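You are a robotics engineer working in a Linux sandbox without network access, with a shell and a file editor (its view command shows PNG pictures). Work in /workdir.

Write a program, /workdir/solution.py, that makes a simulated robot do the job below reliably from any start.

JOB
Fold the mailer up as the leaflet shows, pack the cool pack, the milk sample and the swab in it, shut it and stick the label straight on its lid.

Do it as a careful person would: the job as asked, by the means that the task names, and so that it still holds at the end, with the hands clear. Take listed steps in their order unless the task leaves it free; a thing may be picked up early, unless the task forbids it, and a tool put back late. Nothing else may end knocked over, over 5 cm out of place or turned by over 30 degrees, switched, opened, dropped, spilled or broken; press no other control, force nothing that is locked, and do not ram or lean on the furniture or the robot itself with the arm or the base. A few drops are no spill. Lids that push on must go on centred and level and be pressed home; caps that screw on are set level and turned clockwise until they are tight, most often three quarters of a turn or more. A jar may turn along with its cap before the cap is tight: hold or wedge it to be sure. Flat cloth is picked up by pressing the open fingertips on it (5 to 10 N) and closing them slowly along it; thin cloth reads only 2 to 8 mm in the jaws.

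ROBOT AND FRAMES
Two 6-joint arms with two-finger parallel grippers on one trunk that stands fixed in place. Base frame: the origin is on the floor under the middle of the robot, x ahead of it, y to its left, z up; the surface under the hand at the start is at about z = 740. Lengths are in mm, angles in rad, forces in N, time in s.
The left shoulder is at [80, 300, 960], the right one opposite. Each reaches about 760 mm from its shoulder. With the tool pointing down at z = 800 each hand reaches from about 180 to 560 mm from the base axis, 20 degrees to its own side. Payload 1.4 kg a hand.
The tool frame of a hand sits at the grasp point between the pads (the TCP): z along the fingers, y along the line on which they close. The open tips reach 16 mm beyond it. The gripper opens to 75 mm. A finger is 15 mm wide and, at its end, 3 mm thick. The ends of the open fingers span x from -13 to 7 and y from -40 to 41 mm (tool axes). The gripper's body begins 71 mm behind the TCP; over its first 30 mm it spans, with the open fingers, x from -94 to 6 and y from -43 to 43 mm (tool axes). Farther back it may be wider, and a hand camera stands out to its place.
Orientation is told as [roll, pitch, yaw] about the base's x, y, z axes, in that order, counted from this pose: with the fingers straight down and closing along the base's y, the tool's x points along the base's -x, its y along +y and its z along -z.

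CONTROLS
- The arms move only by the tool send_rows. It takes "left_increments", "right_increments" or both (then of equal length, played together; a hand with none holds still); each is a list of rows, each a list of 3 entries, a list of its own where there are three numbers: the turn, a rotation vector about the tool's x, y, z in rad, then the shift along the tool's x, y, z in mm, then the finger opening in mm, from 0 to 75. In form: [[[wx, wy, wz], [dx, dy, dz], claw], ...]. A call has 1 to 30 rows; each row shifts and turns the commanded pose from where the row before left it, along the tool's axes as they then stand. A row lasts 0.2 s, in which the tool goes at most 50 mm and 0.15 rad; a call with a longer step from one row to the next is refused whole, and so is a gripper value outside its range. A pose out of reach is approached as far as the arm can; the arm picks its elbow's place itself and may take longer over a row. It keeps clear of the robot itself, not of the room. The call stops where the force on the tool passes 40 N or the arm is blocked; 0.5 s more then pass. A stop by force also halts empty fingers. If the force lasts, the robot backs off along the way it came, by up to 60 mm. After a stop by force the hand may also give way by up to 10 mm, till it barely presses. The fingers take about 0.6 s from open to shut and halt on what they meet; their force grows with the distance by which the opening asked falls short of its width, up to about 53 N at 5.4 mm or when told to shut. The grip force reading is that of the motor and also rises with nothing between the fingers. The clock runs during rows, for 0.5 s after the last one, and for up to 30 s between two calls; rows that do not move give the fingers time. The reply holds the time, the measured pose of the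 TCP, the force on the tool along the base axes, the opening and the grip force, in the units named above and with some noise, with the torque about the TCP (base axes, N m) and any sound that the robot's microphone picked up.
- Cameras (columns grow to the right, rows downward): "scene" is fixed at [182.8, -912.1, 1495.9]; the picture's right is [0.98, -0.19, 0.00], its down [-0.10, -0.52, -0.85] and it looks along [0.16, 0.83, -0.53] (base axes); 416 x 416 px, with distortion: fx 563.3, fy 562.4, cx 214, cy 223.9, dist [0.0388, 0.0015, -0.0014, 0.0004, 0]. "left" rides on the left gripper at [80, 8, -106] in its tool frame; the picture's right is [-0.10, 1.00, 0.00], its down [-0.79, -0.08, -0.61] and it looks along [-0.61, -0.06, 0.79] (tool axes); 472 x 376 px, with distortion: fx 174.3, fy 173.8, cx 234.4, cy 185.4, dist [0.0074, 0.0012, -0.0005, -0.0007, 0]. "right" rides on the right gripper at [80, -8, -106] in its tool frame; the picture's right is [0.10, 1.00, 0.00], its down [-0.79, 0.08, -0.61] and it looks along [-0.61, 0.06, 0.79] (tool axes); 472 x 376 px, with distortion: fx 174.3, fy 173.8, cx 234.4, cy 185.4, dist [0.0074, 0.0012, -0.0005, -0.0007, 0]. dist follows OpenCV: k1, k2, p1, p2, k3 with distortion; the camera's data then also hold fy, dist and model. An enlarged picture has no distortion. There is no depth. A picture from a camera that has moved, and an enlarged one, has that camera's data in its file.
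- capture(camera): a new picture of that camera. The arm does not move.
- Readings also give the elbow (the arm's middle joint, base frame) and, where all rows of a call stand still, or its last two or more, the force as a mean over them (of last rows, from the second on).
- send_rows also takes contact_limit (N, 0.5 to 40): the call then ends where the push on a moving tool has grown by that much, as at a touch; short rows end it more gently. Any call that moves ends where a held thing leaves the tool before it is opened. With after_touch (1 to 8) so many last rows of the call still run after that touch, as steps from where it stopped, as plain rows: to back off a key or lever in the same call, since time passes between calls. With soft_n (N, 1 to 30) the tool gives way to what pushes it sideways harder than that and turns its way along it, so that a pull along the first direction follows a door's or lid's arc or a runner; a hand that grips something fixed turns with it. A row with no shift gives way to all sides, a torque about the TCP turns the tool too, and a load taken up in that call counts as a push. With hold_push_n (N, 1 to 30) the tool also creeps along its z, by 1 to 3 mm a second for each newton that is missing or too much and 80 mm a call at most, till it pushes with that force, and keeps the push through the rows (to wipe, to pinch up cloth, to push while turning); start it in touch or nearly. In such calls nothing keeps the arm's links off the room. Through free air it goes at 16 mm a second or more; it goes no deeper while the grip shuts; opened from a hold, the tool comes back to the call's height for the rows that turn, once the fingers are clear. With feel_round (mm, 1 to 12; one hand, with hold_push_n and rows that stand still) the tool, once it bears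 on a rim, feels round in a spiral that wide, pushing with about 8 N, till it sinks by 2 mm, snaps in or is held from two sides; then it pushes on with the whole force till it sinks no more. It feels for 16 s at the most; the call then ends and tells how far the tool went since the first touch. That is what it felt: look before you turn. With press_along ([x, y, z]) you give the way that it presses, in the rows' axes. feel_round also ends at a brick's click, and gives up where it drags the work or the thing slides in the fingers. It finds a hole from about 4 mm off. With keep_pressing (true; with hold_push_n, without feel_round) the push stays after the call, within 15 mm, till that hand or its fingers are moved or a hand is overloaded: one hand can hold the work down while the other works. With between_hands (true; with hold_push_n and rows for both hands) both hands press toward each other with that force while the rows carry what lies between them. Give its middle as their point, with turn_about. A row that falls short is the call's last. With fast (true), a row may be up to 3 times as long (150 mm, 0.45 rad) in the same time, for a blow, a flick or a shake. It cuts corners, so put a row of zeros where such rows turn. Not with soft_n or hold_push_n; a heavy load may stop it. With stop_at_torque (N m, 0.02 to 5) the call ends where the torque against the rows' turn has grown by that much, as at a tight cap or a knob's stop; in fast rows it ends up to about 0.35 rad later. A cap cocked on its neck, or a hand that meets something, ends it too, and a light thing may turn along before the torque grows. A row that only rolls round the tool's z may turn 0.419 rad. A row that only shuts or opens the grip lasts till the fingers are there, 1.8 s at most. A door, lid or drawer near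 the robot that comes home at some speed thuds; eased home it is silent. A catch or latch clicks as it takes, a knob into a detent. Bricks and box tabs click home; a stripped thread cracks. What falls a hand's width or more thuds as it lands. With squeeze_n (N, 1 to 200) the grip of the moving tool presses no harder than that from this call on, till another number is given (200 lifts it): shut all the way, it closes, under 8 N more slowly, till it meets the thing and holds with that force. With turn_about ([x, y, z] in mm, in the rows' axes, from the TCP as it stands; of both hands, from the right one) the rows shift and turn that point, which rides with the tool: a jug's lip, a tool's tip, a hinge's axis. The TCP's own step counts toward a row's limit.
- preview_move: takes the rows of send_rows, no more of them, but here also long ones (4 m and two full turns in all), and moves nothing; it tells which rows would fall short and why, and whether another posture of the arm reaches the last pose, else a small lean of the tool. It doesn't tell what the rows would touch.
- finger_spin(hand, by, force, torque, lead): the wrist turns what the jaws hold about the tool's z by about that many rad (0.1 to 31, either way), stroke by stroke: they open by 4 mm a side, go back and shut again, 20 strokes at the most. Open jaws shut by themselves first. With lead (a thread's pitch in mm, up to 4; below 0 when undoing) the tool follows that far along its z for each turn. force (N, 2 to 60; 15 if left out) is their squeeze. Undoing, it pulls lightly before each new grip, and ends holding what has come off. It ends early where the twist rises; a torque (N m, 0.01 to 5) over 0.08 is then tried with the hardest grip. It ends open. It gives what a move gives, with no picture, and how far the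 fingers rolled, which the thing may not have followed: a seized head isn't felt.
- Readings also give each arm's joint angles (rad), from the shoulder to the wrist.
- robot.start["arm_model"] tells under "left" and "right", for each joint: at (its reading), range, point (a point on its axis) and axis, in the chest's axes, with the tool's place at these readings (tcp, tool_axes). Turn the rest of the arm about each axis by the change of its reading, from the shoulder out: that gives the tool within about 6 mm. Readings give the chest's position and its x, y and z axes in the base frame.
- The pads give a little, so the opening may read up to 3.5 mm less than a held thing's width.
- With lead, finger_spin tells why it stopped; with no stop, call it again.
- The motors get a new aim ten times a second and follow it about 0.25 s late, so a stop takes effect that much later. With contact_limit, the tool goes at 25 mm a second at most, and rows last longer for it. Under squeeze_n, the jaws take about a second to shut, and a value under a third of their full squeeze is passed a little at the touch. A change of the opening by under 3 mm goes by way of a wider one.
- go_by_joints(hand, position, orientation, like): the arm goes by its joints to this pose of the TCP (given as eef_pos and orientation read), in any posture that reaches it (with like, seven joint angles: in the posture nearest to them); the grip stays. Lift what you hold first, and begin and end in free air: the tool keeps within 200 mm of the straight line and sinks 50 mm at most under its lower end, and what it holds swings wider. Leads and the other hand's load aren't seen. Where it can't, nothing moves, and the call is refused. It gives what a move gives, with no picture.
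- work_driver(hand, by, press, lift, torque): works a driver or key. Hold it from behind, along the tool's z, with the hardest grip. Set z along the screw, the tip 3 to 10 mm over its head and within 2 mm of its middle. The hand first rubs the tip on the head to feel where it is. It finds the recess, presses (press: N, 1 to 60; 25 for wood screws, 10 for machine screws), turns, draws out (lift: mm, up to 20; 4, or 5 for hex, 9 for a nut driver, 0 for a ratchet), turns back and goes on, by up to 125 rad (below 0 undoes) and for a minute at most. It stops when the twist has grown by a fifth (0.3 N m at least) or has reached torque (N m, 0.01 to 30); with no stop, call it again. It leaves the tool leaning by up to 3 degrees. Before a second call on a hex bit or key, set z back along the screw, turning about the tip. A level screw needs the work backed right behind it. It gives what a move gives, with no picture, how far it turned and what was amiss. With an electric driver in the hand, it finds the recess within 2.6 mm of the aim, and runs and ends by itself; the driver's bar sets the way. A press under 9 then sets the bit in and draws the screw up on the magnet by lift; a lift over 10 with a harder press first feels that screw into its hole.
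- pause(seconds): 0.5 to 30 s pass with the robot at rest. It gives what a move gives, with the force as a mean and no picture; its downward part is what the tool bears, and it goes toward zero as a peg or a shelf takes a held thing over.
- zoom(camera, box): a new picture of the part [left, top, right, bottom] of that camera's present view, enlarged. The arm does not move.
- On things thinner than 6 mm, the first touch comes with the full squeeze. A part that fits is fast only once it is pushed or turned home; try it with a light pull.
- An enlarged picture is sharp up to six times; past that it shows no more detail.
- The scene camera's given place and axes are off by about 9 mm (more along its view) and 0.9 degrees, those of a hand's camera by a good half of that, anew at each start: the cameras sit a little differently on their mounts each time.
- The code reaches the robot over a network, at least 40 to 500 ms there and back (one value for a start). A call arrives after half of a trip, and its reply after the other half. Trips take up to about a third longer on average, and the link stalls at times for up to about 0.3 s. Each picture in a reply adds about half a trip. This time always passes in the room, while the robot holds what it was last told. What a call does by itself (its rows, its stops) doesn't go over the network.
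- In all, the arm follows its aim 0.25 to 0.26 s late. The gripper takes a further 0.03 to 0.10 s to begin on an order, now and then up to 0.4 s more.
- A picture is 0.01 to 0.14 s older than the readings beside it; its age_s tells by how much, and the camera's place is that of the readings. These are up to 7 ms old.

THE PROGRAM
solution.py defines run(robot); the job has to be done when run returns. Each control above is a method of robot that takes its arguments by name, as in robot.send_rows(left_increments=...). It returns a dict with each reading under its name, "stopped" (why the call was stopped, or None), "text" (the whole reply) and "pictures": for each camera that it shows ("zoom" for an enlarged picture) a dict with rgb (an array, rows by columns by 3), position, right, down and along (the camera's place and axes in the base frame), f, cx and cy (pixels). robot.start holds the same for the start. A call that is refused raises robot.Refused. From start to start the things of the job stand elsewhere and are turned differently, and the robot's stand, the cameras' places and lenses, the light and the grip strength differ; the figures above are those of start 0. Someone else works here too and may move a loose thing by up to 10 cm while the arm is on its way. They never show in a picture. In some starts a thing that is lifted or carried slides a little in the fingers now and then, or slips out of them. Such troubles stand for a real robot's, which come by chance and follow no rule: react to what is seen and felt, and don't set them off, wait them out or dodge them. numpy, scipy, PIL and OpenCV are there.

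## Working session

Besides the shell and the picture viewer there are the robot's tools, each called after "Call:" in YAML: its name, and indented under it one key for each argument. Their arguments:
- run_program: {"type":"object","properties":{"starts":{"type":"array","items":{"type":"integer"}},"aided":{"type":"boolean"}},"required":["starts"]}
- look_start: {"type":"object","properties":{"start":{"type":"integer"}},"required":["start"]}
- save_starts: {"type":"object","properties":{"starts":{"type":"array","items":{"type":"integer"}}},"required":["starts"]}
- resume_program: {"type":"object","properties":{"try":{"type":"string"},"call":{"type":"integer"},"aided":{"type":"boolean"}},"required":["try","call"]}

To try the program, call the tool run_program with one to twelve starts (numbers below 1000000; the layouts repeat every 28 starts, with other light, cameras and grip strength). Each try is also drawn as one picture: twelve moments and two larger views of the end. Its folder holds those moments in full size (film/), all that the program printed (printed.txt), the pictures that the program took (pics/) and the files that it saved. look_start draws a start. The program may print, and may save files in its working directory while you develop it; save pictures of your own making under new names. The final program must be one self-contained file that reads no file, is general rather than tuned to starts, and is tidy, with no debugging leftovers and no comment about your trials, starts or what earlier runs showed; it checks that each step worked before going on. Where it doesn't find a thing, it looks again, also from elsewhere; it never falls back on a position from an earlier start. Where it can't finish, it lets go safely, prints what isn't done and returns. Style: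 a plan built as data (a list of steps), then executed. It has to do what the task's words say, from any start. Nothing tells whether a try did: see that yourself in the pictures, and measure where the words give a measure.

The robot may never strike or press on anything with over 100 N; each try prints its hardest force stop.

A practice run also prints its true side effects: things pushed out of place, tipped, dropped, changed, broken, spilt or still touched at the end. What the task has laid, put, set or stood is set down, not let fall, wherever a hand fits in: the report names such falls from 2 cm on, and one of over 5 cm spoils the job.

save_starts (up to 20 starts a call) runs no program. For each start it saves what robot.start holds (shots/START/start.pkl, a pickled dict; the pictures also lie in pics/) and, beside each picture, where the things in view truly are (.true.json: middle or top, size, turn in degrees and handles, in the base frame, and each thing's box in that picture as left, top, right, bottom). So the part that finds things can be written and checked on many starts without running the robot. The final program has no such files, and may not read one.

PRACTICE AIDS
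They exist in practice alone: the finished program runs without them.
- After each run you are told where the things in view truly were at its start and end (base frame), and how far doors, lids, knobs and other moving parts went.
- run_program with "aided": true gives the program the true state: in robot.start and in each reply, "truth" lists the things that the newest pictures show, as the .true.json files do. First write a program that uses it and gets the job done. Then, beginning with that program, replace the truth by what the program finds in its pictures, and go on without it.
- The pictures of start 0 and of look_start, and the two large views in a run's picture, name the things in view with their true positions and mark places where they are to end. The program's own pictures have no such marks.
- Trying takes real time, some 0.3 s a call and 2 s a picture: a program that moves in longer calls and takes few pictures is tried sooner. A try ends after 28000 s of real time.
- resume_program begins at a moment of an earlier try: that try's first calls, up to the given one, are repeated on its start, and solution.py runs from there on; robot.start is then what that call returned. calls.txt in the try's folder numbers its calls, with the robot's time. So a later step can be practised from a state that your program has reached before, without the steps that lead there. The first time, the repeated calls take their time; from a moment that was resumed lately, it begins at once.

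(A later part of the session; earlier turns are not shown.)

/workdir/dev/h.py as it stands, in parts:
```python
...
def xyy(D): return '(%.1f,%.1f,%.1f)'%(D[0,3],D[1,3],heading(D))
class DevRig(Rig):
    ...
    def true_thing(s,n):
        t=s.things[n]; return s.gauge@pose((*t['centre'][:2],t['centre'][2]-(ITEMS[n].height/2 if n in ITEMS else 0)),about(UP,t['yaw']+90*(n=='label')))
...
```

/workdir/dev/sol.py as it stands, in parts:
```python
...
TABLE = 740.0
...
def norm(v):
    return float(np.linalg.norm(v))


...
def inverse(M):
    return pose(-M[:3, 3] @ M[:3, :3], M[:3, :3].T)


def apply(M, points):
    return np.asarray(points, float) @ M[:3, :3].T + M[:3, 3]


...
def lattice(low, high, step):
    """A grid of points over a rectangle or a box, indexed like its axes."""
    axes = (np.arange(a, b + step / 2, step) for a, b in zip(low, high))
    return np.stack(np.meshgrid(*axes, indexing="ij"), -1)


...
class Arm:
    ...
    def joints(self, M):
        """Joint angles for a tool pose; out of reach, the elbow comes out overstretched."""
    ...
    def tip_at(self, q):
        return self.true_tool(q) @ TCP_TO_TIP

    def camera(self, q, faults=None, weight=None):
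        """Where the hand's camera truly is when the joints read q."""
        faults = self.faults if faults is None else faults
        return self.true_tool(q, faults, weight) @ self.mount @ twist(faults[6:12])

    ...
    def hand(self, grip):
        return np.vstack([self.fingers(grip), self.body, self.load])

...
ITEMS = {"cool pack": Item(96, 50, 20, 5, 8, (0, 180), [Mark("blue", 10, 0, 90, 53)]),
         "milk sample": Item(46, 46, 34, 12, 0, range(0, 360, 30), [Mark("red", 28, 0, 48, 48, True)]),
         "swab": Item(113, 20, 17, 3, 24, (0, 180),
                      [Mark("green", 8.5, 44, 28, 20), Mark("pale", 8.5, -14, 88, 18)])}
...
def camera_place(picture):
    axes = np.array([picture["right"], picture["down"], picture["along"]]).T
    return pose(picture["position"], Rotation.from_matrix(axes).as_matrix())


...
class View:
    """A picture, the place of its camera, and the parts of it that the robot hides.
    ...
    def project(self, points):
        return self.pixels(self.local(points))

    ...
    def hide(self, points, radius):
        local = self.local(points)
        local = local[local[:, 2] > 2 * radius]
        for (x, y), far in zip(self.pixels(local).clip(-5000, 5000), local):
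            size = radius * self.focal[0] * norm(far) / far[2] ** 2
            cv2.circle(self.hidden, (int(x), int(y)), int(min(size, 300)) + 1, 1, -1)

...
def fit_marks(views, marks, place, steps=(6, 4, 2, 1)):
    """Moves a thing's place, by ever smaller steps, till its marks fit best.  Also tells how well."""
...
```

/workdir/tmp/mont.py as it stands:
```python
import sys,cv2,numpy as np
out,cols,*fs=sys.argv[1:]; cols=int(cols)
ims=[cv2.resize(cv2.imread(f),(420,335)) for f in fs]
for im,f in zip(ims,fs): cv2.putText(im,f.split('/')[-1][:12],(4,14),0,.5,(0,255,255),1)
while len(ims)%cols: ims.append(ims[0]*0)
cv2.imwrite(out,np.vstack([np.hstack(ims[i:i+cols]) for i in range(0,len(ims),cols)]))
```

```bash
cd /workdir && for s in 0 1 10 22 19 9; do echo "== $s"; sed -n '/## 13 raise/,/TROUBLE\|## 14/p' runs/072_start$s/log.txt | grep -v "^ *pv" | cut -c1-170 | tail -17 | grep -v "release\|lift_off"; done
```

```text
== 0
473 lock_strip r[-14 -90 5]e[-6 -3 -2]g15.3 | rfe=90 ri=118
474 lock_strip r[-10 -85 23]e[-2 2 -3]g20.4 | t1 M(2,-0,1) rt=53 ri=117
475 lock_strip r[-18 -86 4]e[-10 1 -3]d13g17.5 | M(3,7,1) rt=58 ri=120
476 lock_strip r[-8 -83 24]e[-0 4 -2]g20.4 | M(8,3,4) rt=52 ri=114 lbe=68
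477 lock_strip r[-21 -91 3]e[-13 -4 -4]d20g15.0 | M(5,2,3) rt=60 ri=120
478 lock_strip r[-11 -86 23]e[-3 0 -3]g22.2 | t1 M(9,1,5) rt=54 rbe=91 ri=117
479 lock_strip r[-12 -83 6]e[-4 4 -1]g14.0 | M(9,9,3) rt=59 ri=120 lbe=69
480 lock_strip r[-8 -82 24]e[-0 5 -2]g21.8 | M(9,7,4) rt=54 ri=115
481 lock_strip r[-16 -85 4]e[-8 2 -3]d16g15.0 | M(7,5,3) rt=56 ri=119
482 lock_strip r[-10 -87 72]e[-2 -1 -4]g21.7 | t1 M(7,1,4) ro=83 rfe=88 rt=35 ri=77
483 lock_strip r[-3 -86 71]e[5 -1 4]g3.5 | M(7,1,4) ro=87 rt=38 ri=72 lbe=67
484 lock_strip r[-2 -88 63]e[6 -3 1]d42g3.5 | M(7,2,4) ro=85 rt=67 ri=57
488 travel l[-1 188 153]e[-1 3 3]g24.0 | M(3,3,3) ro=53 front=82 back=45
## 492 look (0.2,0.8,-0.2) drift4 ro=52 rt=36 ri=64 | err back+45 rt-10 ri+9 FIX
## TROUBLE 492 sol.Trouble: the right outer stands at only 52 degrees @ check:1648 < close_side:1825 < perform:1964
== 1
536 lock_strip r[-15 -87 4]e[-7 0 -3]g14.5 | M(-4,0,-3) rt=57 ri=120
537 lock_strip r[-10 -86 25]e[-2 1 -1]g21.2 | t1 M(-1,-2,-1) rt=49 lbe=72
538 lock_strip r[-19 -89 4]e[-11 -2 -3]g15.9 | rt=56 ri=121
539 lock_strip r[-10 -87 24]e[-2 -1 -2]g21.5 | t1 M(2,-4,1) rt=48 lbe=70 ri=118
540 lock_strip r[-27 -92 1]e[-19 -5 -6]d16g15.2 | M(1,-3,1) rt=58
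541 lock_strip r[-14 -92 23]e[-6 -5 -3]g19.1 | t1 M(5,-5,3) rt=52 ri=121
542 lock_strip r[-13 -94 9]e[-5 -7 2]g15.6 | M(6,-3,3) rt=60 ri=119
543 lock_strip r[-11 -87 25]e[-3 -1 -1]g21.6 | M(5,-2,3) rt=50 ri=116
544 lock_strip r[-22 -90 3]e[-14 -3 -4]g15.6 | M(4,-2,2) rt=57 ri=119
545 lock_strip r[-9 -87 76]e[-1 -1 -0]g21.8 | t1 M(4,-3,2) ro=67 rt=33 ri=74
546 lock_strip r[-7 -85 69]e[1 1 2]g3.4 | M(4,-3,2) ro=57 rt=35 ri=82
547 lock_strip r[-11 -81 62]e[-3 5 0]d41g3.4 | M(3,-3,2) rfe=104 ro=65
551 travel l[-2 183 152]e[-2 -2 2]g24.1 | M(1,-3,1) front=83 back=44
## 555 look (0.9,0.6,0.2) drift3 ro=52 rt=32 ri=72 | err back+44 lbe+4 
## TROUBLE 555 sol.Trouble: the right outer stands at only 51 degrees @ check:1648 < close_side:1825 < perform:1964
== 10
500 lock_strip r[-14 -88 5]e[-6 -1 -2]g15.2 | M(-5,2,-3) rt=55 ri=122
501 lock_strip r[-11 -86 24]e[-3 1 -2]g20.5 | t1 M(-3,0,-2) rt=46 ri=124 lbe=78
502 lock_strip r[-18 -92 5]e[-10 -5 -2]g14.6 | M(-3,0,-1) rt=59 ri=120
503 lock_strip r[-10 -86 25]e[-2 1 -1]g21.0 | t1 rt=48 ri=118
504 lock_strip r[-25 -92 3]e[-17 -5 -4]g14.9 | rt=56 ri=120
505 lock_strip r[-13 -91 22]e[-5 -4 -4]g21.4 | t1 M(4,-4,2) rt=48 ri=122 lbe=74
506 lock_strip r[-14 -86 6]e[-6 1 -1]g14.4 | M(4,5,1) rt=59 ri=120 lbe=76
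507 lock_strip r[-11 -86 25]e[-3 1 -1]g20.7 | M(5,4,2) rt=53
508 lock_strip r[-20 -88 4]e[-12 -1 -3]g14.6 | M(5,2,2) rt=56
509 lock_strip r[-12 -90 74]e[-4 -4 -2]g21.3 | t1 M(5,0,2) ro=66 rt=33 ri=75 rfe=88
510 lock_strip r[-11 -88 68]e[-3 -3 1]g3.4 | M(5,0,2) ro=56 ri=82
511 lock_strip r[-16 -84 61]e[-8 1 -1]d29g3.4 | M(5,0,2) ro=65 rfe=106
516 travel l[-1 185 150]e[-1 -0 -0]g23.8 | M(3,-3,3) back=47 front=84
## 521 look (-0.4,-0.8,-0.1) drift4 ro=52 rt=33 ri=74 | err back+42 
## TROUBLE 521 sol.Trouble: the right outer stands at only 51 degrees @ check:1648 < close_side:1825 < perform:1964
== 22
451 lock_strip r[-17 -90 5]e[-9 -3 -2]g15.2 | rt=65 ri=114
452 lock_strip r[-12 -86 25]e[-4 0 -1]g20.4 | t1 M(3,-1,0) lbe=75 rt=60 ri=110
453 lock_strip r[-22 -87 4]e[-14 -0 -3]g15.1 | M(4,5,-0) rt=65 ri=114
454 lock_strip r[-11 -85 25]e[-3 2 -1]g20.9 | M(8,2,2) rt=59 ri=107
455 lock_strip r[-21 -90 3]e[-13 -3 -4]d16g15.4 | M(5,1,1) ri=119
456 lock_strip r[-13 -88 24]e[-5 -2 -2]g23.9 | M(9,-1,4) lbe=72 rt=56 ri=112
457 lock_strip r[-14 -88 6]e[-6 -1 -1]g15.1 | M(9,4,3) lbe=74 rt=61 ri=119
458 lock_strip r[-11 -84 26]e[-3 2 -0]g21.3 | M(10,3,3) rt=57 ri=110
459 lock_strip r[-17 -87 4]e[-9 -0 -3]d12g14.1 | M(8,2,3) rt=59 ri=118
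460 lock_strip r[-13 -88 75]e[-5 -2 -1]g21.4 | t1 M(8,-0,2) ro=59 rt=39 ri=72
461 lock_strip r[-11 -87 69]e[-3 -1 2]g3.2 | M(8,-0,2) ro=51 ri=77
462 lock_strip r[-14 -76 61]e[-6 10 -1]d36g3.0 | M(7,-0,3) rfe=120 ro=66
466 travel l[-1 187 151]e[-1 2 1]g23.4 | M(6,-2,3) front=86 back=47
## 470 look (-0.2,-0.3,0.3) drift6 ro=51 rt=38 ri=69 | err back+44 
## TROUBLE 470 sol.Trouble: the right outer stands at only 51 degrees @ check:1648 < close_side:1825 < perform:1964
== 19
480 stand_strip r[-10 -159 95]e[-2 -3 -1] | M(-3,0,-2) ro=48 rt=23 ri=9
482 roll_strip r[-14 -82 19]e[-6 0 2]g23.4 | M(-3,0,-2) ro=90 rt=93 ri=68
 !! ['stopped in row 2 (right hand): the held thing left the tool; the commanded pose is now the measured one']
484 lock_strip r[-9 -86 26]e[-1 1 -0]g20.9 | t1 rt=77 ri=91
485 lock_strip r[-15 -93 5]e[-7 -6 -2]g15.1 | M(1,-2,-1) ri=102
486 lock_strip r[-10 -88 24]e[-2 -2 -2]g20.4 | M(1,-2,-1) 
 !! ['heard: click, click']
487 lock_strip r[-20 -93 5]e[-12 -6 -2]g15.8 | M(2,-2,-1) rt=80 ri=100
488 lock_strip r[-10 -88 74]e[-2 -2 -2]g22.2 | M(2,-1,-1) 
489 lock_strip r[-10 -87 67]e[-2 -2 -0]g2.7 | M(2,-1,-1) 
490 lock_strip r[-13 -91 60]e[-5 -6 -2]d25g2.7 | M(2,-1,-1) 
495 travel l[0 186 150]e[0 1 0]g23.9 | M(2,-2,-0) front=85 back=88
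## 500 look (1.5,0.9,-0.2) drift3 ro=90 rt=84 ri=96 | err lt+9 
===== 500 before 14 t=794 cpu=40
## 14 roll the left side over its ears @ 500
== 9
474 raise_back l[25 98 38]e[1 1 0]d20g2.0 | lbe=76
## 477 look (0.6,2.5,-0.0) drift1 back=91 | err 
481 stand_strip r[-11 -58 92]e[-3 -1 1] | M(-3,-0,-2) rt=36 ri=19 ro=90 lbe=78
483 stand_strip r[-10 -155 96]e[-2 1 -0] | M(-3,-0,-2) rt=19 ri=11 ro=48
485 roll_strip r[-13 -81 18]e[-5 2 2]d14g23.8 | M(-6,2,-4) rt=91 ri=71 ro=90 lbe=79
 !! ['stopped in row 2 (right hand): the held thing left the tool; the commanded pose is now the measured one']
 !! ['stopped in row 1 (right hand): the held thing left the tool; the commanded pose is now the measured one']
488 lock_strip r[-7 -83 27]e[1 3 1]g21.1 | M(-2,1,-2) rt=77 ri=90 lbe=78
 !! ['heard: click, click']
489 lock_strip r[-16 -90 5]e[-8 -3 -2]g15.0 | M(-2,1,-2) rt=82 ri=98
490 lock_strip r[-10 -87 75]e[-2 -1 -1]g22.1 | M(-2,1,-2) 
491 lock_strip r[-10 -86 68]e[-2 -0 1]g3.4 | M(-2,1,-2) 
492 lock_strip r[-14 -89 60]e[-6 -4 -2]d34g3.4 | M(-2,1,-2) rt=90 ri=89
## 502 look (1.2,2.0,0.4) drift3 ro=90 rt=90 ri=89 | err tuck+5 lt+8 
===== 502 before 14 t=760 cpu=47
## 14 roll the left side over its ears @ 502
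```

```bash
cd /workdir && cat runs/069_start7/log.txt | cut -c1-150 | head -40
```

```text
375 pinch r[-60 -36 38]e[-0 -1 -0]g2.6 | 
376 close_side r[-60 -36 37]e[-0 -1 -1]g2.6 | 
380 stand_strip l[-8 58 90]e[0 -2 0] | li=52 lt=17 lo=86 lfe=89 lbe=89
382 stand_strip l[-8 157 92]e[-0 0 -1] | li=28 lt=7 lo=46 lfe=87
383 roll_strip l[-7 161 77]e[1 -2 1]g42.1 | li=32 lo=55
384 roll_strip l[-7 113 82]e[1 -7 1]g45.5 | lt=9 lo=85 lfe=89
385 roll_strip l[-8 98 76]e[0 -3 1]g47.3 | li=52 lt=21 lo=90
386 roll_strip l[-8 95 66]e[0 -2 1]g47.6 | li=56 lt=48
387 roll_strip l[-8 87 51]e[0 -3 -0]g44.2 | li=54 lt=74 lo=85
388 roll_strip l[-10 85 33]e[-2 -0 -2]g39.2 | li=69 lt=80 lo=88
389 roll_strip l[-14 85 19]e[-6 2 -3]g29.5 | li=72 lt=92
390 roll_strip l[-15 83 16]e[-7 1 -1]g22.9 | li=76 lt=88 lo=90
 !! ['stopped in row 2 (left hand): the held thing left the tool; the commanded pose is now the measured one']
392 lock_strip l[-9 86 26]e[-1 -0 -0]g21.4 | t1 M(2,2,-0) li=95 lt=73
 !! ['heard: click, click']
393 lock_strip l[-16 93 5]e[-8 6 -2]g15.1 | li=100 lt=80
394 lock_strip l[-8 88 75]e[-0 2 -1]g22.0 | 
395 lock_strip l[-9 87 69]e[-1 2 2]g2.6 | 
396 lock_strip l[-13 90 60]e[-5 5 -2]d33g2.6 | li=90 lt=89
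398 release r[-61 -61 77]e[-0 -1 -2]g24.5 | 
## 406 look (-0.6,0.5,0.2) drift1 lo=90 lt=90 li=90 | err tuck+6 lfe-6 lbe-13 lo-5 
## CRASH _pickle.PicklingError: Can't pickle <class '<run_path>.T'>: import of module '<run_path>' failed @ save:82 < run:9 < run:134
```

```bash
cd /workdir && for s in 0 1 10 22; do echo "== $s"; grep -v "^ *pv" runs/072_start$s/log.txt | grep -m1 -B3 -A4 " roll_strip" | cut -c1-130 | grep -v '!!'; grep "## *[0-9]* look" runs/072_start$s/log.txt | grep -m3 "ro=" | head -1| cut -c1-100; done; for s in 19 9 25; do echo "== $s left"; sed -n '/## 14 roll/,$p' runs/072_start$s/log.txt| grep -v "^ *pv" | grep -m1 -B3 -A5 " roll_strip" | cut -c1-130 | grep -v 'left the tool'; done; echo 25r;  grep -v "^ *pv" runs/072_start25/log.txt | grep -m1 -B3 -A4 " roll_strip" | cut -c1-130 | grep -v 'left the tool'
```

```text
== 0
## 463 look (0.2,1.2,-0.2) drift13 back=91 | err front-8 lbe+5 
467 stand_strip r[-10 -65 88]e[-2 -5 -1] | t1 M(-3,2,-2) ro=87 rt=15 ri=49 lbe=72 rw=-2
469 stand_strip r[-8 -156 92]e[-0 1 -1] | t1 M(-3,2,-2) ro=47 rt=6 ri=27
471 roll_strip r[-15 -83 11]e[-7 -1 -6]g22.6 | M(-4,3,-2) ro=90 rt=64 ri=108
472 lock_strip r[-9 -83 25]e[-1 4 -1]g20.9 | t1 rt=59 lbe=70
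473 lock_strip r[-14 -90 5]e[-6 -3 -2]g15.3 | rfe=90 ri=118
474 lock_strip r[-10 -85 23]e[-2 2 -3]g20.4 | t1 M(2,-0,1) rt=53 ri=117
475 lock_strip r[-18 -86 4]e[-10 1 -3]d13g17.5 | M(3,7,1) rt=58 ri=120
## 449 look (0.9,-0.3,-0.4) drift1 ro=0 rt=2 ri=16 | err 
== 1
## 526 look (0.1,2.9,0.1) drift7 back=91 | err front-9 
530 stand_strip r[-8 -58 91]e[0 2 2] | M(-3,-1,-2) ro=87 rt=11 ri=57
532 stand_strip r[-7 -156 92]e[1 1 -1] | M(-2,-1,-1) ro=48 rt=2 ri=31
534 roll_strip r[-15 -82 12]e[-7 0 -5]g22.4 | M(-7,2,-5) ro=90 rt=58 lbe=76 ri=111
535 lock_strip r[-9 -84 25]e[-1 3 -1]g20.9 | t1 M(-4,-1,-3) rt=54 lbe=74 ri=114
536 lock_strip r[-15 -87 4]e[-7 0 -3]g14.5 | M(-4,0,-3) rt=57 ri=120
537 lock_strip r[-10 -86 25]e[-2 1 -1]g21.2 | t1 M(-1,-2,-1) rt=49 lbe=72
538 lock_strip r[-19 -89 4]e[-11 -2 -3]g15.9 | rt=56 ri=121
## 488 look (1.3,0.4,0.1) drift2 ro=0 rt=-2 ri=6 | err front-7 
== 10
493 stand_strip r[-9 -57 93]e[-1 3 3] | M(-4,1,-2) ro=90 rt=9 ri=50
495 stand_strip r[-10 -154 96]e[-2 3 2] | M(-4,1,-2) ro=48 rt=1 ri=29
498 roll_strip r[-10 -81 16]e[-2 2 -1]g22.2 | M(-7,3,-3) ro=90 rt=33 ri=131 rw=-2 lbe=79
499 lock_strip r[-9 -82 25]e[-1 4 -1]g20.8 | t1 M(-6,2,-3) rt=39 ri=128
500 lock_strip r[-14 -88 5]e[-6 -1 -2]g15.2 | M(-5,2,-3) rt=55 ri=122
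501 lock_strip r[-11 -86 24]e[-3 1 -2]g20.5 | t1 M(-3,0,-2) rt=46 ri=124 lbe=78
502 lock_strip r[-18 -92 5]e[-10 -5 -2]g14.6 | M(-3,0,-1) rt=59 ri=120
## 428 look (1.5,-0.7,0.2) drift1 ro=0 rt=-2 ri=1 | err front-6 
== 22
## 441 look (-0.3,1.5,0.5) drift1 back=91 | err front-5 
445 stand_strip r[-11 -58 90]e[-3 -2 -2] | M(-2,0,-2) ro=89 rt=36 ri=24 rw=-2
447 stand_strip r[-10 -156 97]e[-2 -1 -1] | M(-2,0,-2) ro=48 rt=19 ri=13
449 roll_strip r[-17 -82 13]e[-9 0 -4]g22.6 | M(-2,1,-2) lbe=77 ro=89 rt=72 ri=96
450 lock_strip r[-12 -85 24]e[-4 2 -2]g21.2 | t1 rfe=90 rt=68 ri=99
451 lock_strip r[-17 -90 5]e[-9 -3 -2]g15.2 | rt=65 ri=114
452 lock_strip r[-12 -86 25]e[-4 0 -1]g20.4 | t1 M(3,-1,0) lbe=75 rt=60 ri=110
453 lock_strip r[-22 -87 4]e[-14 -0 -3]g15.1 | M(4,5,-0) rt=65 ri=114
## 428 look (0.8,-0.7,0.3) drift1 ro=0 rt=5 ri=8 | err front-5 
== 19 left
504 close_side r[-60 -36 38]e[0 -1 0]g2.6 | 
508 stand_strip l[-8 59 90]e[0 -0 -0] | M(1,-2,-0) li=58 lfe=89 lo=82 lt=17 lbe=88
510 stand_strip l[-8 156 93]e[-0 -0 -1] | M(1,-2,-0) li=32 lfe=87 lo=43 lt=6
512 roll_strip l[-14 83 12]e[-6 0 -4]g22.0 | li=116 lfe=90 lo=90 lt=52
513 lock_strip l[-11 83 24]e[-3 -4 -2]g18.5 | li=119 lt=50
514 lock_strip l[-13 88 5]e[-5 1 -2]g14.8 | lt=57 lbe=90
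515 lock_strip l[-9 84 25]e[-1 -3 -1]g20.9 | lt=48
516 lock_strip l[-15 86 5]e[-7 -1 -2]g15.7 | M(1,-3,-0) li=116 lt=60
517 lock_strip l[-8 82 24]e[0 -4 -2]g20.7 | M(2,-3,-0) li=114 lt=52
== 9 left
506 close_side r[-60 -36 37]e[0 -1 -1]g2.5 | M(3,-3,-1) 
510 stand_strip l[-9 58 89]e[-1 -2 -0] | M(3,-3,-1) lo=75 lt=23 li=58 lbe=87
512 stand_strip l[-8 157 93]e[-0 0 -1] | M(3,-3,-1) lo=39 lt=11 li=32
514 roll_strip l[-12 81 15]e[-4 -2 -2]g19.8 | M(1,-2,-0) lfe=90 lo=90 lt=38 li=128 lbe=90
515 lock_strip l[-12 84 23]e[-4 -3 -3]g24.5 | t1 lt=36
516 lock_strip l[-14 87 3]e[-6 0 -4]g14.2 | lt=56 li=121
517 lock_strip l[-9 83 23]e[-1 -3 -3]g21.4 | lt=46
518 lock_strip l[-16 85 3]e[-8 -2 -4]g15.1 | M(2,-3,-0) lt=56
519 lock_strip l[-8 84 24]e[-0 -3 -2]g21.2 | M(3,-3,-1) lt=48
== 25 left
464 close_side r[-63 -36 43]e[-3 -1 5]d12g2.5 | M(-1,-2,-1) 
468 stand_strip l[-9 60 90]e[-1 0 1] | M(-2,-2,-1) li=21 lt=62 lo=43 lbe=80
470 stand_strip l[-8 158 94]e[0 1 1] | M(-2,-2,-1) li=7 lt=29
472 roll_strip l[-14 87 15]e[-6 5 -2]g21.5 | M(-2,-1,-1) lo=15
473 lock_strip l[-9 89 28]e[-1 3 2]g21.5 | M(-2,-1,-1) 
474 lock_strip l[-14 91 6]e[-6 4 -1]g14.7 | M(-2,-1,-1) 
475 lock_strip l[-8 89 29]e[0 2 3]g21.1 | M(-2,-1,-1) 
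476 lock_strip l[-16 88 4]e[-8 1 -3]g15.6 | M(-2,-2,-1) 
477 lock_strip l[-9 90 27]e[-1 3 1]g21.3 | M(-2,-2,-1) 
25r
## 437 look (0.4,2.5,0.2) drift4 back=90 | err li+8 
441 stand_strip r[-9 -60 94]e[-1 -0 4] | M(-2,0,-2) ri=35 ro=90 rt=18
443 stand_strip r[-8 -156 96]e[-0 0 3] | M(-2,0,-2) ri=21 ro=48 rt=9
445 roll_strip r[-10 -80 23]e[-2 2 6]g23.0 | M(-4,1,-3) ri=63 lbe=76 ro=89 rt=98
446 lock_strip r[-11 -79 29]e[-3 7 3]g22.5 | t1 M(-4,1,-3) ri=68 rt=94
447 lock_strip r[-12 -83 19]e[-4 4 12]d16g19.9 | M(-3,2,-2) ri=82 rfe=93 rt=83 rbe=94
448 lock_strip r[-9 -81 29]e[-1 6 3]g22.1 | M(-3,1,-2) rfe=90 rbe=90
 !! ['heard: click, click']
```

```bash
cd /workdir && cat runs/072_start6/log.txt | cut -c1-220 | head -12; sed -n '124,130p' runs/072_start6/calls.txt | cut -c1-200; ls runs/072_start6/film; echo; grep -v pv runs/072_start12/log.txt | cut -c1-160 | sed -n '1,12p'; ls runs/072_start12/pics | grep png | tail -22 | head -6 | tr '\n' ' '; sed -n '/## 21 shut/,/TROUBLE/p' runs/072_start25/log.txt | cut -c1-150; sed -n '/## 21 shut/,/## 22/p' runs/072_start19/log.txt | cut -c1-150; sed -n '/## 18/,/## 21/p' runs/072_start25/brief.txt runs/072_start25/log.txt | grep look | cut -c1-120 | head -5
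```

```text
## 0 measure the arms against the blank @ 0
## gauge (2.6,3.6,0.4)
## 1 find the things on the table @ 123
 !! ['stopped in row 8 (left hand): the force on the tool passed its limit at 61 N (the readings are from after the stop); the commanded pose is now the measured one']
## TROUBLE 128 sol.Trouble: a move ended early (stopped in row 8 (left hand): the force on the tool passed its limit at 61 N (the readings are from after the stop); the commanded pose is now the measured one) @ play:675 
 !! ['stopped in row 8 (left hand): the force on the tool passed its limit at 45 N (the readings are from after the stop); the commanded pose is now the measured one']
## TROUBLE 134 sol.Trouble: a move ended early (stopped in row 8 (left hand): the force on the tool passed its limit at 45 N (the readings are from after the stop); the commanded pose is now the measured one) @ play:675 
 !! ['stopped in row 8 (left hand): the force on the tool passed its limit at 44 N (the readings are from after the stop); the commanded pose is now the measured one']
## TROUBLE 140 sol.Trouble: a move ended early (stopped in row 8 (left hand): the force on the tool passed its limit at 44 N (the readings are from after the stop); the commanded pose is now the measured one) @ play:675 
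 !! ['stopped in row 8 (left hand): the force on the tool passed its limit at 60 N (the readings are from after the stop); the commanded pose is now the measured one']
## TROUBLE 146 sol.Trouble: a move ended early (stopped in row 8 (left hand): the force on the tool passed its limit at 60 N (the readings are from after the stop); the commanded pose is now the measured one) @ play:675 
## GAVE UP
124 138.8 s preview_move
125 142.2 s send_rows
126 142.3 s capture
127 142.6 s preview_move
128 144.9 s send_rows
129 145.7 s go_by_joints
130 145.9 s preview_move
00_0s.png
01_6s.png
02_23s.png
03_34s.png
04_48s.png
05_70s.png
06_83s.png
07_101s.png
08_117s.png
09_133s.png
10_160s.png
11_177s.png

## 0 measure the arms against the blank @ 0
## gauge (2.0,0.6,0.0)
## 1 find the things on the table @ 122
## 145 inspect label (1.2,-0.6,-0.0) moved 2
## edge 205.0 leaflet (680.0,25.0,0.0) cool(-2.8,-0.4,-176.0) milk(5.6,-2.0,-48.0) swab(3.4,-1.3,-3.0)
===== 145 before 2 t=197 cpu=16
## 2 lift the front wall off the table @ 145
## 148 inspect milk sample (1.4,-0.4,-48.0) moved 4
## 154 inspect milk sample (2.2,0.3,-48.0) moved 1
## 160 inspect milk sample (1.4,-0.4,-48.0) moved 1
## TROUBLE 163 sol.Trouble: the milk sample isn't where it was seen @ approach:1610 < carry:1619 < carry:116 < clear_away:1556 < make_ready:1537 < perform:1963
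## 169 look (0.2,-1.0,-0.1) drift0 | err 
210_zoom.png 213_zoom.png 217_zoom.png 220_zoom.png 225_zoom.png 226_zoom.png ## 21 shut the lid @ 687
## 687 slide to (370.0,15.0,0.0)
690 press l[24 82 69]e[24 -4 7]d24 | t9 M(2,-3,-2) lid=6
693 press r[13 -85 68]e[13 1 6]d15 | t10 M(7,-7,2) lw=96
694 slide l[38 74 69]e[-9 1 7]d14 r[64 -91 65]e[4 6 3] | t11 M(19,-13,5) rw=108
695 lift_off l[7 87 88]e[1 3 1] | t11 M(-28,-1,1) lw=92
696 lift_off r[5 -87 88]e[-2 1 1] | t9 M(-27,-1,0) rw=95
698 travel l[2 189 151]e[2 4 1] | M(-26,-1,1) lid=-4 tuck=67
## 702 look (0.1,0.7,0.4) drift24 | err tuck-19 lfe-7 lbe-12 rfe-7 
704 travel r[90 -7 45]e[-1 1 1] | tuck=64
705 back_up r[71 -9 45]e[-1 -1 1] | 
709 shut_lid l[-58 9 47]e[-10 17 -7]g65.9 r[71 -8 45]e[-1 0 1] | M(-8,-0,-2) lid=-1 tuck=84
711 back_off r[91 -8 44]e[-0 -0 0] | M(-8,-0,-2) 
712 lift_off l[-46 -5 103]e[2 3 -0]g65.9 | M(-8,-0,-2) tuck=70
714 travel l[1 189 150]e[1 4 0]g65.9 | M(-8,-1,-1) lid=1
## 718 look (-0.4,-0.1,0.5) drift9 lid=1 tuck=70 | err lid+5 tuck+16 lfe-8 lbe-12 rfe-7 FIX
## TROUBLE 718 sol.Trouble: the lid stands at only 1 degrees @ check:1648 < shut_lid:1915 < perform:1964
## 21 shut the lid @ 661
664 back_up r[71 -7 43]e[-0 1 -1] | 
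668 shut_lid l[-43 -6 53]e[6 2 0]d21g65.7 r[71 -8 44]e[-0 0 0] | lid=98 tuck=80
670 back_off r[91 -7 46]e[0 1 2] | 
## 677 look (-0.9,-0.4,-0.3) drift1 lid=98 tuck=80 | err lfe-8 lbe-10 rfe-8 
===== 677 before 22 t=1199 cpu=77
## 22 stick the label on the lid @ 677
## 189 look (0.6,-0.4,0.2) drift3 front=24 | err 
## 207 look (0.9,0.2,0.2) drift1 front=87 lfe=-13 rfe=-13 | err front+43 lfe-13 rfe-15 FIX
## 223 look (1.3,0.4,0.1) drift1 lfe=86 front=73 | err 
## 239 look (1.2,0.4,0.1) drift1 rfe=89 front=70 | err 
## 256 look (1.2,0.4,0.2) drift1 front=87 | err 
```

View /workdir/runs/072_start6/film.png

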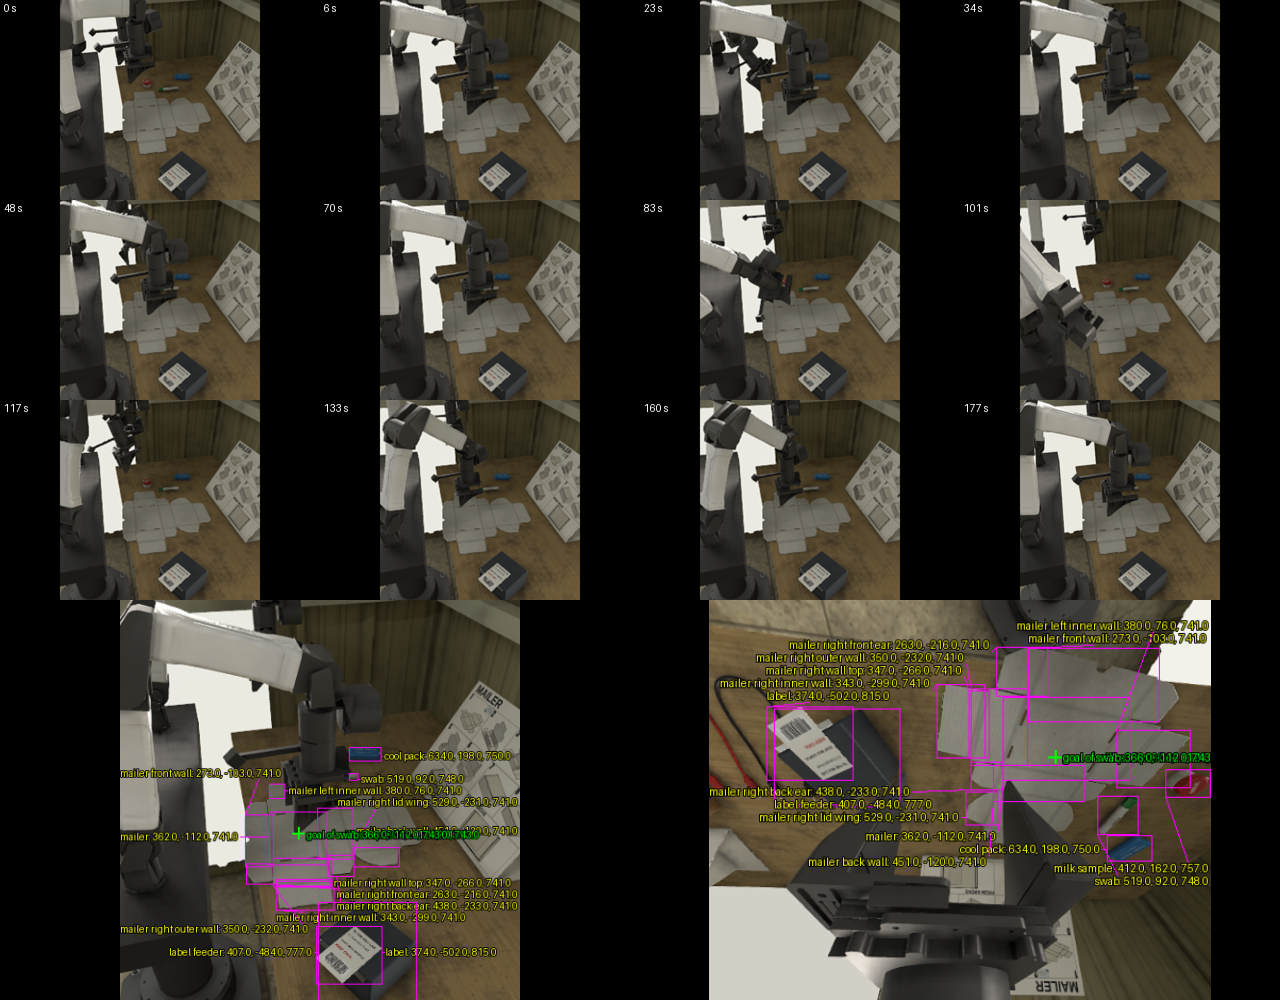

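```bash
cd /workdir && ls runs/072_start6/pics | grep png | tr '\n' ' ' | cut -c1-900; echo; ls runs/072_start12/pics | grep png | sed -n '44,56p' | tr '\n' ' '; ls shots/6/pics; sed -n '/## 13/,/## 21/p' runs/072_start25/log.txt | grep -v "pv\|lock_strip\|travel" | sed -n '/## 15/,$p' | cut -c1-130 | tail -32
```

```text
000_left.png 000_right.png 000_scene.png 001_scene.png 002_left.png 003_right.png 009_left.png 012_left.png 016_left.png 019_left.png 023_left.png 026_left.png 029_left.png 033_left.png 036_left.png 040_left.png 044_left.png 047_left.png 051_left.png 054_left.png 058_left.png 061_left.png 065_left.png 072_zoom.png 079_right.png 083_right.png 086_right.png 090_right.png 093_right.png 097_right.png 100_right.png 104_right.png 107_right.png 111_right.png 114_right.png 118_right.png 121_right.png 125_right.png 128_right.png 132_right.png 135_right.png 140_zoom.png 147_left.png 153_left.png 160_left.png 167_left.png 177_zoom.png 178_zoom.png 

155_left.png 158_left.png 162_right.png 165_right.png 168_right.png 172_zoom.png 175_zoom.png 179_zoom.png 182_zoom.png 186_zoom.png 189_zoom.png 193_zoom.png 198_zoom.png 000_left.json
000_left.png
000_left.true.json
000_right.json
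000_right.png
000_right.true.json
000_scene.json
000_scene.png
000_scene.true.json
630 carry l[11 -22 37]e[1 4 2]g18.1 | 
631 carry l[9 -20 25]e[-1 6 -2]g18.1 | 
632 carry l[11 -23 27]e[1 3 0]g28.2 | 
633 carry l[9 -21 85]e[-0 5 -0]g28.2 | 
## 633 carried swab (328.9,11.2,-47.6) err (-15.9,2.6,2.9) tilt 0
## 639 look (-1.5,1.2,0.1) drift1 | err tuck+11 lfe-8 lbe-12 rfe-7 
===== 639 before 18 t=1204 cpu=92
## 18 fold the lid's left wing @ 639
642 pinch r[80 -47 161]e[-0 0 2]g2.4 | M(-1,-5,3) lid=-2
645 crease l[57 49 141]e[7 -1 6] | M(-2,-6,3) lw=156
647 crease l[44 106 137]e[1 4 2] | M(-1,-6,3) lw=92
648 release l[44 142 179]e[1 5 -2] | M(-1,-7,3) 
649 release r[89 -101 221]e[-1 2 -4]g40.1 | M(-1,-6,3) 
## 655 look (-1.0,0.8,0.1) drift6 lw=92 lid=-2 | err tuck+11 lfe-8 lbe-12 rfe-8 
===== 655 before 19 t=1248 cpu=94
## 19 fold the lid's right wing @ 655
658 pinch l[80 50 161]e[0 3 1]g2.1 | M(-1,2,-2) 
661 crease r[57 -46 140]e[8 4 5] | M(-1,5,-4) rw=160
663 crease r[41 -104 135]e[-1 -2 -1] | M(-1,4,-3) rw=95
664 release r[40 -137 179]e[-2 0 -2] | M(-1,5,-3) 
665 release l[91 106 225]e[2 3 -1]g40.1 | M(-1,4,-3) 
## 671 look (-0.3,0.5,0.9) drift5 rw=95 lid=-2 | err tuck+11 lfe-8 lbe-11 rfe-8 
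===== 671 before 20 t=1293 cpu=95
## 20 fold the tuck flap @ 671
674 back_up r[73 -8 44]e[1 -0 -0] | 
677 pinch l[78 24 202]e[-0 4 1]g2.1 | M(1,1,-3) lid=-0 tuck=10
679 fold_tuck l[62 23 195]e[-1 3 1]g2.1 r[72 -7 44]e[1 1 -0] | t1 M(2,0,-2) tuck=50
680 release l[33 71 238]e[2 5 0]g24.0 | M(1,-0,-2) tuck=48
681 back_off r[91 -7 43]e[-0 1 -1] | M(1,-0,-2) 
## 687 look (-1.9,0.0,0.5) drift1 tuck=48 lid=-0 | err lfe-7 lbe-11 rfe-8 
===== 687 before 21 t=1335 cpu=97
## 21 shut the lid @ 687
```

```bash
cd /workdir && P=runs/072_start6/pics; Q=runs/072_start12/pics; python tmp/mont.py tmp/m.png 3 $P/000_left.png $P/147_left.png $P/160_left.png $Q/179_zoom.png $Q/182_zoom.png $Q/189_zoom.png;  sed -n '/## 15/,/## 17/p' runs/072_start25/log.txt | grep "##" | cut -c1-130;  sed -n '/## 17/,/## 18/p' runs/072_start25/log.txt | grep "##\|carry" | cut -c1-130; grep "carried" runs/072_start*/brief.txt | cut -c10-110
```

```text
## 159 look (0.4,-0.0,0.2) drift7 | err 
## 189 look (0.6,-0.4,0.2) drift3 front=24 | err 
## 3 fold the front wall up @ 189
## 207 look (0.9,0.2,0.2) drift1 front=87 lfe=-13 rfe=-13 | err front+43 lfe-13 rfe-15 FIX
## 4 fold the left front ear in @ 207
## 223 look (1.3,0.4,0.1) drift1 lfe=86 front=73 | err 
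## 5 fold the right front ear in @ 223
## 239 look (1.2,0.4,0.1) drift1 rfe=89 front=70 | err 
## 6 stand the front wall upright @ 239
## 256 look (1.2,0.4,0.2) drift1 front=87 | err 
## 7 lift the left back ear @ 256
## 274 look (1.7,0.6,0.2) drift1 lbe=24 | err front-5 
## 8 fold the left back ear @ 274
## 292 look (1.6,0.8,0.2) drift2 lbe=88 | err front-4 
## 9 lift the right back ear @ 292
## 292 slide to (370.0,45.0,0.0)
## 307 look (1.0,0.7,0.3) drift4 | err 
## 325 look (1.1,0.7,0.3) drift1 rbe=23 | err 
## 10 fold the right back ear @ 325
## 341 look (1.3,0.1,0.3) drift1 rbe=89 | err 
## 11 lift the left side off the table @ 341
## 363 look (1.0,0.6,0.3) drift1 lo=0 lt=-0 li=1 | err 
## TROUBLE 363 sol.Trouble: the left inner still lies on the table @ check_raised:1657 < lift_side:1727 < perform:1964
## 369 look (1.1,0.6,0.4) drift1 | err 
## 387 look (1.2,0.5,0.3) drift1 lo=0 lt=9 li=6 | err 
## 12 lift the right side off the table @ 387
## 387 slide to (340.0,15.0,0.0)
## 402 look (1.2,0.1,-0.1) drift5 | err front-5 li+8 
## 424 look (1.1,-0.3,0.2) drift1 ro=0 rt=4 ri=13 | err li+8 
## 13 raise the back wall and roll the right side over its ears @ 424
## 437 look (0.4,2.5,0.2) drift4 back=90 | err li+8 
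## 460 look (0.5,1.4,0.4) drift3 ro=90 rt=86 ri=93 | err li+9 
## 14 roll the left side over its ears @ 460
## 493 look (-0.7,1.2,-0.5) drift2 lo=12 lt=29 li=7 | err lbe-5 
## TROUBLE 493 sol.Trouble: the left outer stands at only 14 degrees @ check:1648 < close_side:1825 < perform:1964
## 499 look (-0.7,1.3,-0.5) drift1 | err lbe-4 
## TROUBLE 511 sol.Trouble: a move ended early (stopped in row 8 (left hand): the force on the tool passed its limit at 47 N (the 
## 521 look (-0.1,-0.0,0.0) drift2 lo=46 lt=44 li=21 | err tuck+6 lbe-51 rfe-5 
## 545 look (-0.7,1.2,0.3) drift1 lo=90 lt=88 li=91 | err tuck+6 lfe-7 lbe-13 lo-5 rfe-6 
## 15 pack the cool pack @ 545
## 548 inspect cool pack (3.8,5.3,0.8) moved 8
## 566 inspect cool pack (2.5,3.9,179.8) moved 83
## 577 carried cool pack (400.0,260.0,180.0) err (3.7,0.3,-179.8) tilt 0
## 580 inspect cool pack (-3.3,2.3,179.8) moved 7
## 591 carried cool pack (337.1,-1.4,177.0) err (4.5,-4.7,178.2) tilt 0
## 597 look (-0.9,0.8,0.5) drift1 | err tuck+9 lfe-7 lbe-13 rfe-7 
## 16 pack the milk sample @ 597
## 600 inspect milk sample (1.0,-2.1,167.8) moved 0
## 612 carried milk sample (338.0,59.2,-122.8) err (-1.5,-3.8,-167.9) tilt 0
## 618 look (-1.0,0.6,0.3) drift4 | err tuck+10 lfe-8 lbe-13 rfe-7 
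## 17 pack the swab @ 618
## 17 pack the swab @ 618
## 621 inspect swab (5.1,1.6,0.8) moved 2
625 carry l[175 513 5]e[5 3 1]g18.3 | 
626 carry l[171 511 28]e[1 2 -2]g18.3 | 
630 carry l[11 -22 37]e[1 4 2]g18.1 | 
631 carry l[9 -20 25]e[-1 6 -2]g18.1 | 
632 carry l[11 -23 27]e[1 3 0]g28.2 | 
633 carry l[9 -21 85]e[-0 5 -0]g28.2 | 
## 633 carried swab (328.9,11.2,-47.6) err (-15.9,2.6,2.9) tilt 0
## 639 look (-1.5,1.2,0.1) drift1 | err tuck+11 lfe-8 lbe-12 rfe-7 
## 18 fold the lid's left wing @ 639
start0/brief.txt:  325 carried cool pack (540.0,300.0,180.0) err (3.4,1.4,-180.0) tilt 0
start0/brief.txt:  512 carried swab (520.0,380.0,180.0) err (4.4,-1.6,1.0) tilt 0
start1/brief.txt:  156 carried cool pack (400.0,400.0,0.0) err (-5.4,-1.4,179.6) tilt 0
start1/brief.txt:  170 carried milk sample (560.0,400.0,120.0) err (-6.2,4.1,-104.4) tilt 0
start1/brief.txt:  319 carried swab (500.0,260.0,0.0) err (-14.3,-2.0,-0.4) tilt 0
start1/brief.txt:  575 carried swab (540.0,220.0,0.0) err (-13.5,-2.3,-0.4) tilt 0
start1/brief.txt:  642 carried swab (560.0,320.0,0.0) err (-10.9,-2.4,-2.4) tilt 0
start10/brief.txt:  177 carried cool pack (400.0,340.0,0.0) err (-0.6,0.5,-0.1) tilt 0
start10/brief.txt:  191 carried milk sample (520.0,260.0,0.0) err (-1.7,-2.8,-54.1) tilt 0
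start19/brief.txt:  171 carried cool pack (400.0,340.0,0.0) err (2.9,-2.5,0.4) tilt 0
start19/brief.txt:  185 carried milk sample (280.0,320.0,0.0) err (-3.0,-2.4,-32.6) tilt 0
start19/brief.txt:  199 carried swab (560.0,240.0,180.0) err (3.4,0.4,0.4) tilt 0
start19/brief.txt:  547 carried cool pack (380.3,-29.7,-0.3) err (1.2,1.0,0.7) tilt 0
start19/brief.txt:  569 carried milk sample (379.4,31.7,-120.3) err (-1.6,3.4,-33.3) tilt 0
start19/brief.txt:  607 carried swab (378.4,-21.4,136.0) err (9.7,4.3,5.4) tilt 0
start22/brief.txt:  157 carried cool pack (560.0,260.0,0.0) err (-3.2,1.0,179.9) tilt 0
start22/brief.txt:  171 carried swab (540.0,340.0,180.0) err (10.1,-3.1,-0.1) tilt 0
start25/brief.txt:  577 carried cool pack (400.0,260.0,180.0) err (3.7,0.3,-179.8) tilt 0
start25/brief.txt:  591 carried cool pack (337.1,-1.4,177.0) err (4.5,-4.7,178.2) tilt 0
start25/brief.txt:  612 carried milk sample (338.0,59.2,-122.8) err (-1.5,-3.8,-167.9) tilt 0
start25/brief.txt:  633 carried swab (328.9,11.2,-47.6) err (-15.9,2.6,2.9) tilt 0
start4/brief.txt:  200 carried cool pack (300.0,340.0,180.0) err (4.5,2.1,-0.2) tilt 0
start4/brief.txt:  214 carried milk sample (560.0,380.0,120.0) err (-6.8,4.3,-136.2) tilt 0
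start9/brief.txt:  157 carried milk sample (360.0,320.0,0.0) err (1.1,-0.5,19.4) tilt 0
start9/brief.txt:  171 carried swab (560.0,280.0,0.0) err (-13.0,-2.7,6.4) tilt 0
```

View /workdir/tmp/m.png

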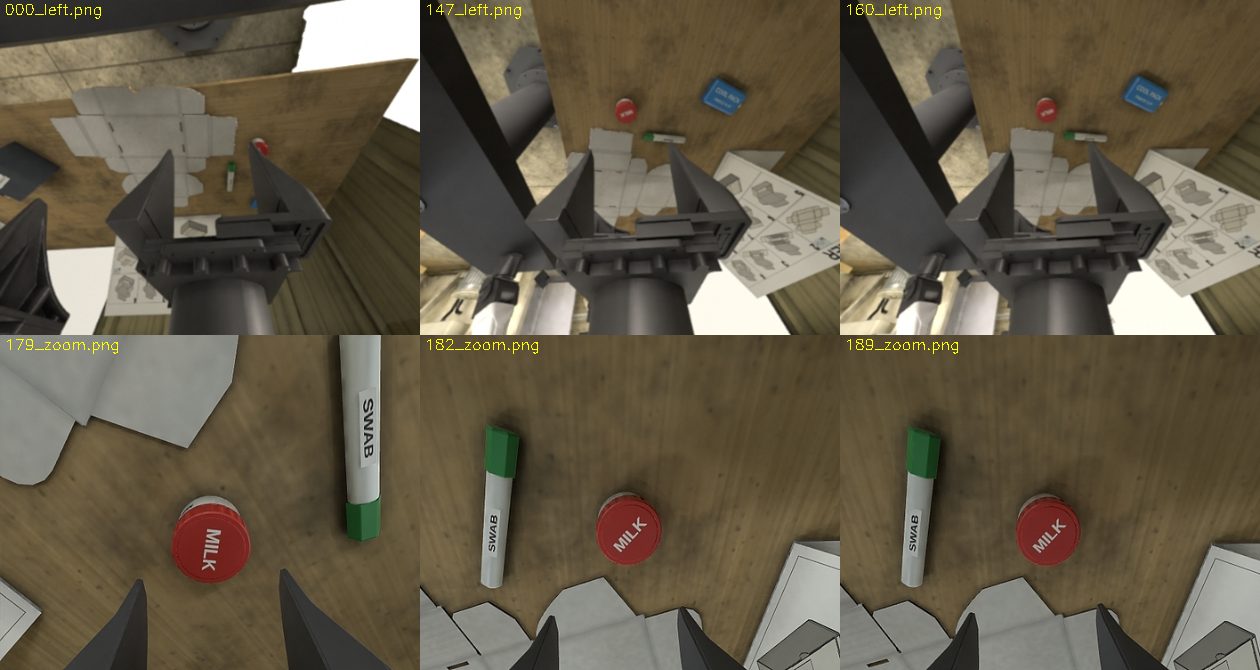

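```bash
cd /workdir && cat > tmp/a.py <<'E'
import sys,json; sys.path.insert(0,'/workdir/dev')
from h import *
def pic(f):
    p=json.load(open(f[:-4]+'.json')); p['rgb']=cv2.imread(f)[...,::-1].copy(); return p
def load(run,n=None):
    fs=sorted(glob.glob(f'/workdir/runs/{run}/state*.pkl'),key=lambda f:int(re.findall(r'\d+',f)[-1])); return pickle.load(open(fs[0] if n is None else f'/workdir/runs/{run}/state{n}.pkl','rb'))
def vw(j,arm,f,mask=True):
    p=pic(f); q=arm.joints(camera_place(p)@inverse(arm.mount)); v=View(p,arm.camera(q),j.tint[arm.name]); v.tip=arm.tip_at(q); return v
if __name__=='__main__':
  for run,name,rng in (('072_start12','milk sample',range(170,190)),('072_start1','swab',range(340,400)),('072_start9','swab',range(170,215)),('072_start22','swab',range(170,215))):
    j=load(run); T=j.rig.true_thing(name); print(run,name,xyy(T))
    for n in rng:
        for f in glob.glob(f'runs/{run}/pics/{n:03d}_zoom.png'):
            v=vw(j,j.left,f); d=norm((v.tip-T)[:3,3])
            if d>250: continue
            v0=copy.deepcopy(v); v.hide(apply(v.tip,j.left.hand(ITEMS[name].width+20)),10)
            P,s=fit_marks([v],ITEMS[name].marks,T,(3,2,1)); P0,s0=fit_marks([v0],ITEMS[name].marks,T,(3,2,1))
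            print('  ',n,'tip',(inverse(T)@v.tip)[:3,3].round(),'eye',apply(inverse(T),v.eye).round(),xyy(inverse(T)@P),round(s,2),xyy(inverse(T)@P0),round(s0,2))
E
python tmp/a.py; python - <<'E'
import sys; sys.path.insert(0,'/workdir/tmp')
from a import *
# left edge of the table, from start pictures
ims=[]
for k in (6,2,20,25,12,9):
    s=pickle.load(open(f'/workdir/shots/{k}/start.pkl','rb')); G=lattice((100,-700),(1000,900),4)
    im=0;w=0
    for c in('left','scene'):
        p=s['pictures'][c]; v=View(p,camera_place(p)); px=v.project(np.insert(G,2,TABLE,-1)).astype('f4')
        a=cv2.remap(p['rgb'][...,::-1],px[...,0],px[...,1],1)[::-1,::-1].copy()
        for y in (500,600,700): cv2.line(a,((900-y)//4,0),((900-y)//4,12),(0,255,255))
        if c=='left': cv2.putText(a,str(k),(5,40),0,.7,(0,255,0),2)
        ims.append(a[:,:200])
cv2.imwrite('/workdir/tmp/m.png',np.vstack([np.hstack(ims[:6]),np.hstack(ims[6:])]))
E
```

```text
072_start12 milk sample (534.7,257.2,48.0)
   175 tip [-20.  -3. 111.] eye [ 35.  69. 243.] (1.0,0.0,0.0) 0.99 (1.0,-1.0,0.0) 0.97
   179 tip [ 1. -1. 71.] eye [-85. -16. 206.] (1.0,-2.0,0.0) 0.0 (6.0,1.0,0.0) 0.88
   182 tip [-25.  -1. 110.] eye [ 31.  71. 242.] (2.0,0.0,0.0) 1.0 (1.0,-2.0,0.0) 0.96
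   186 tip [ 2. -0. 71.] eye [-84. -15. 205.] (0.0,2.0,0.0) 0.03 (6.0,1.0,0.0) 0.88
   189 tip [-23.  -0. 109.] eye [ 31.  71. 241.] (2.0,-0.0,0.0) 1.0 (1.0,-2.0,0.0) 0.96
072_start1 swab (528.0,140.7,25.6)
   350 tip [ 96. 137. 110.] eye [115. 217. 233.] (-12.7,-11.2,-12.0) 0.0 (-0.7,-11.2,-12.0) 0.0
   353 tip [116. 148.  62.] eye [ 35. 209. 170.] (-12.7,-11.2,-12.0) 0.0 (-12.7,-11.2,-12.0) 0.0
072_start9 swab (674.1,172.7,-83.6)
   185 tip [ -2. -37. 107.] eye [ -48. -155.  174.] (5.0,7.0,-0.0) 0.52 (5.0,7.0,-0.0) 0.52
   188 tip [ 7.  6. 68.] eye [-127.  -18.  113.] (12.0,1.0,1.0) 0.72 (12.0,1.0,1.0) 0.72
072_start22 swab (605.6,173.9,-168.1)
   170 tip [ 113. -105.  108.] eye [  86. -173.  228.] (-7.9,4.0,-1.0) 0.0 (-11.9,4.2,-1.0) 0.0
   174 tip [ 122. -125.   64.] eye [211. -97. 170.] (-12.1,2.2,-1.0) 0.54 (-12.1,2.2,-1.0) 0.54
   186 tip [ 37. -10. 154.] eye [132. -58. 245.] (-5.0,1.0,-0.0) 0.95 (-5.0,1.0,-0.0) 0.95
   189 tip [-6. -1. 62.] eye [117.  -5. 130.] (-12.0,2.0,-0.0) 0.57 (-12.0,2.0,-0.0) 0.57
```

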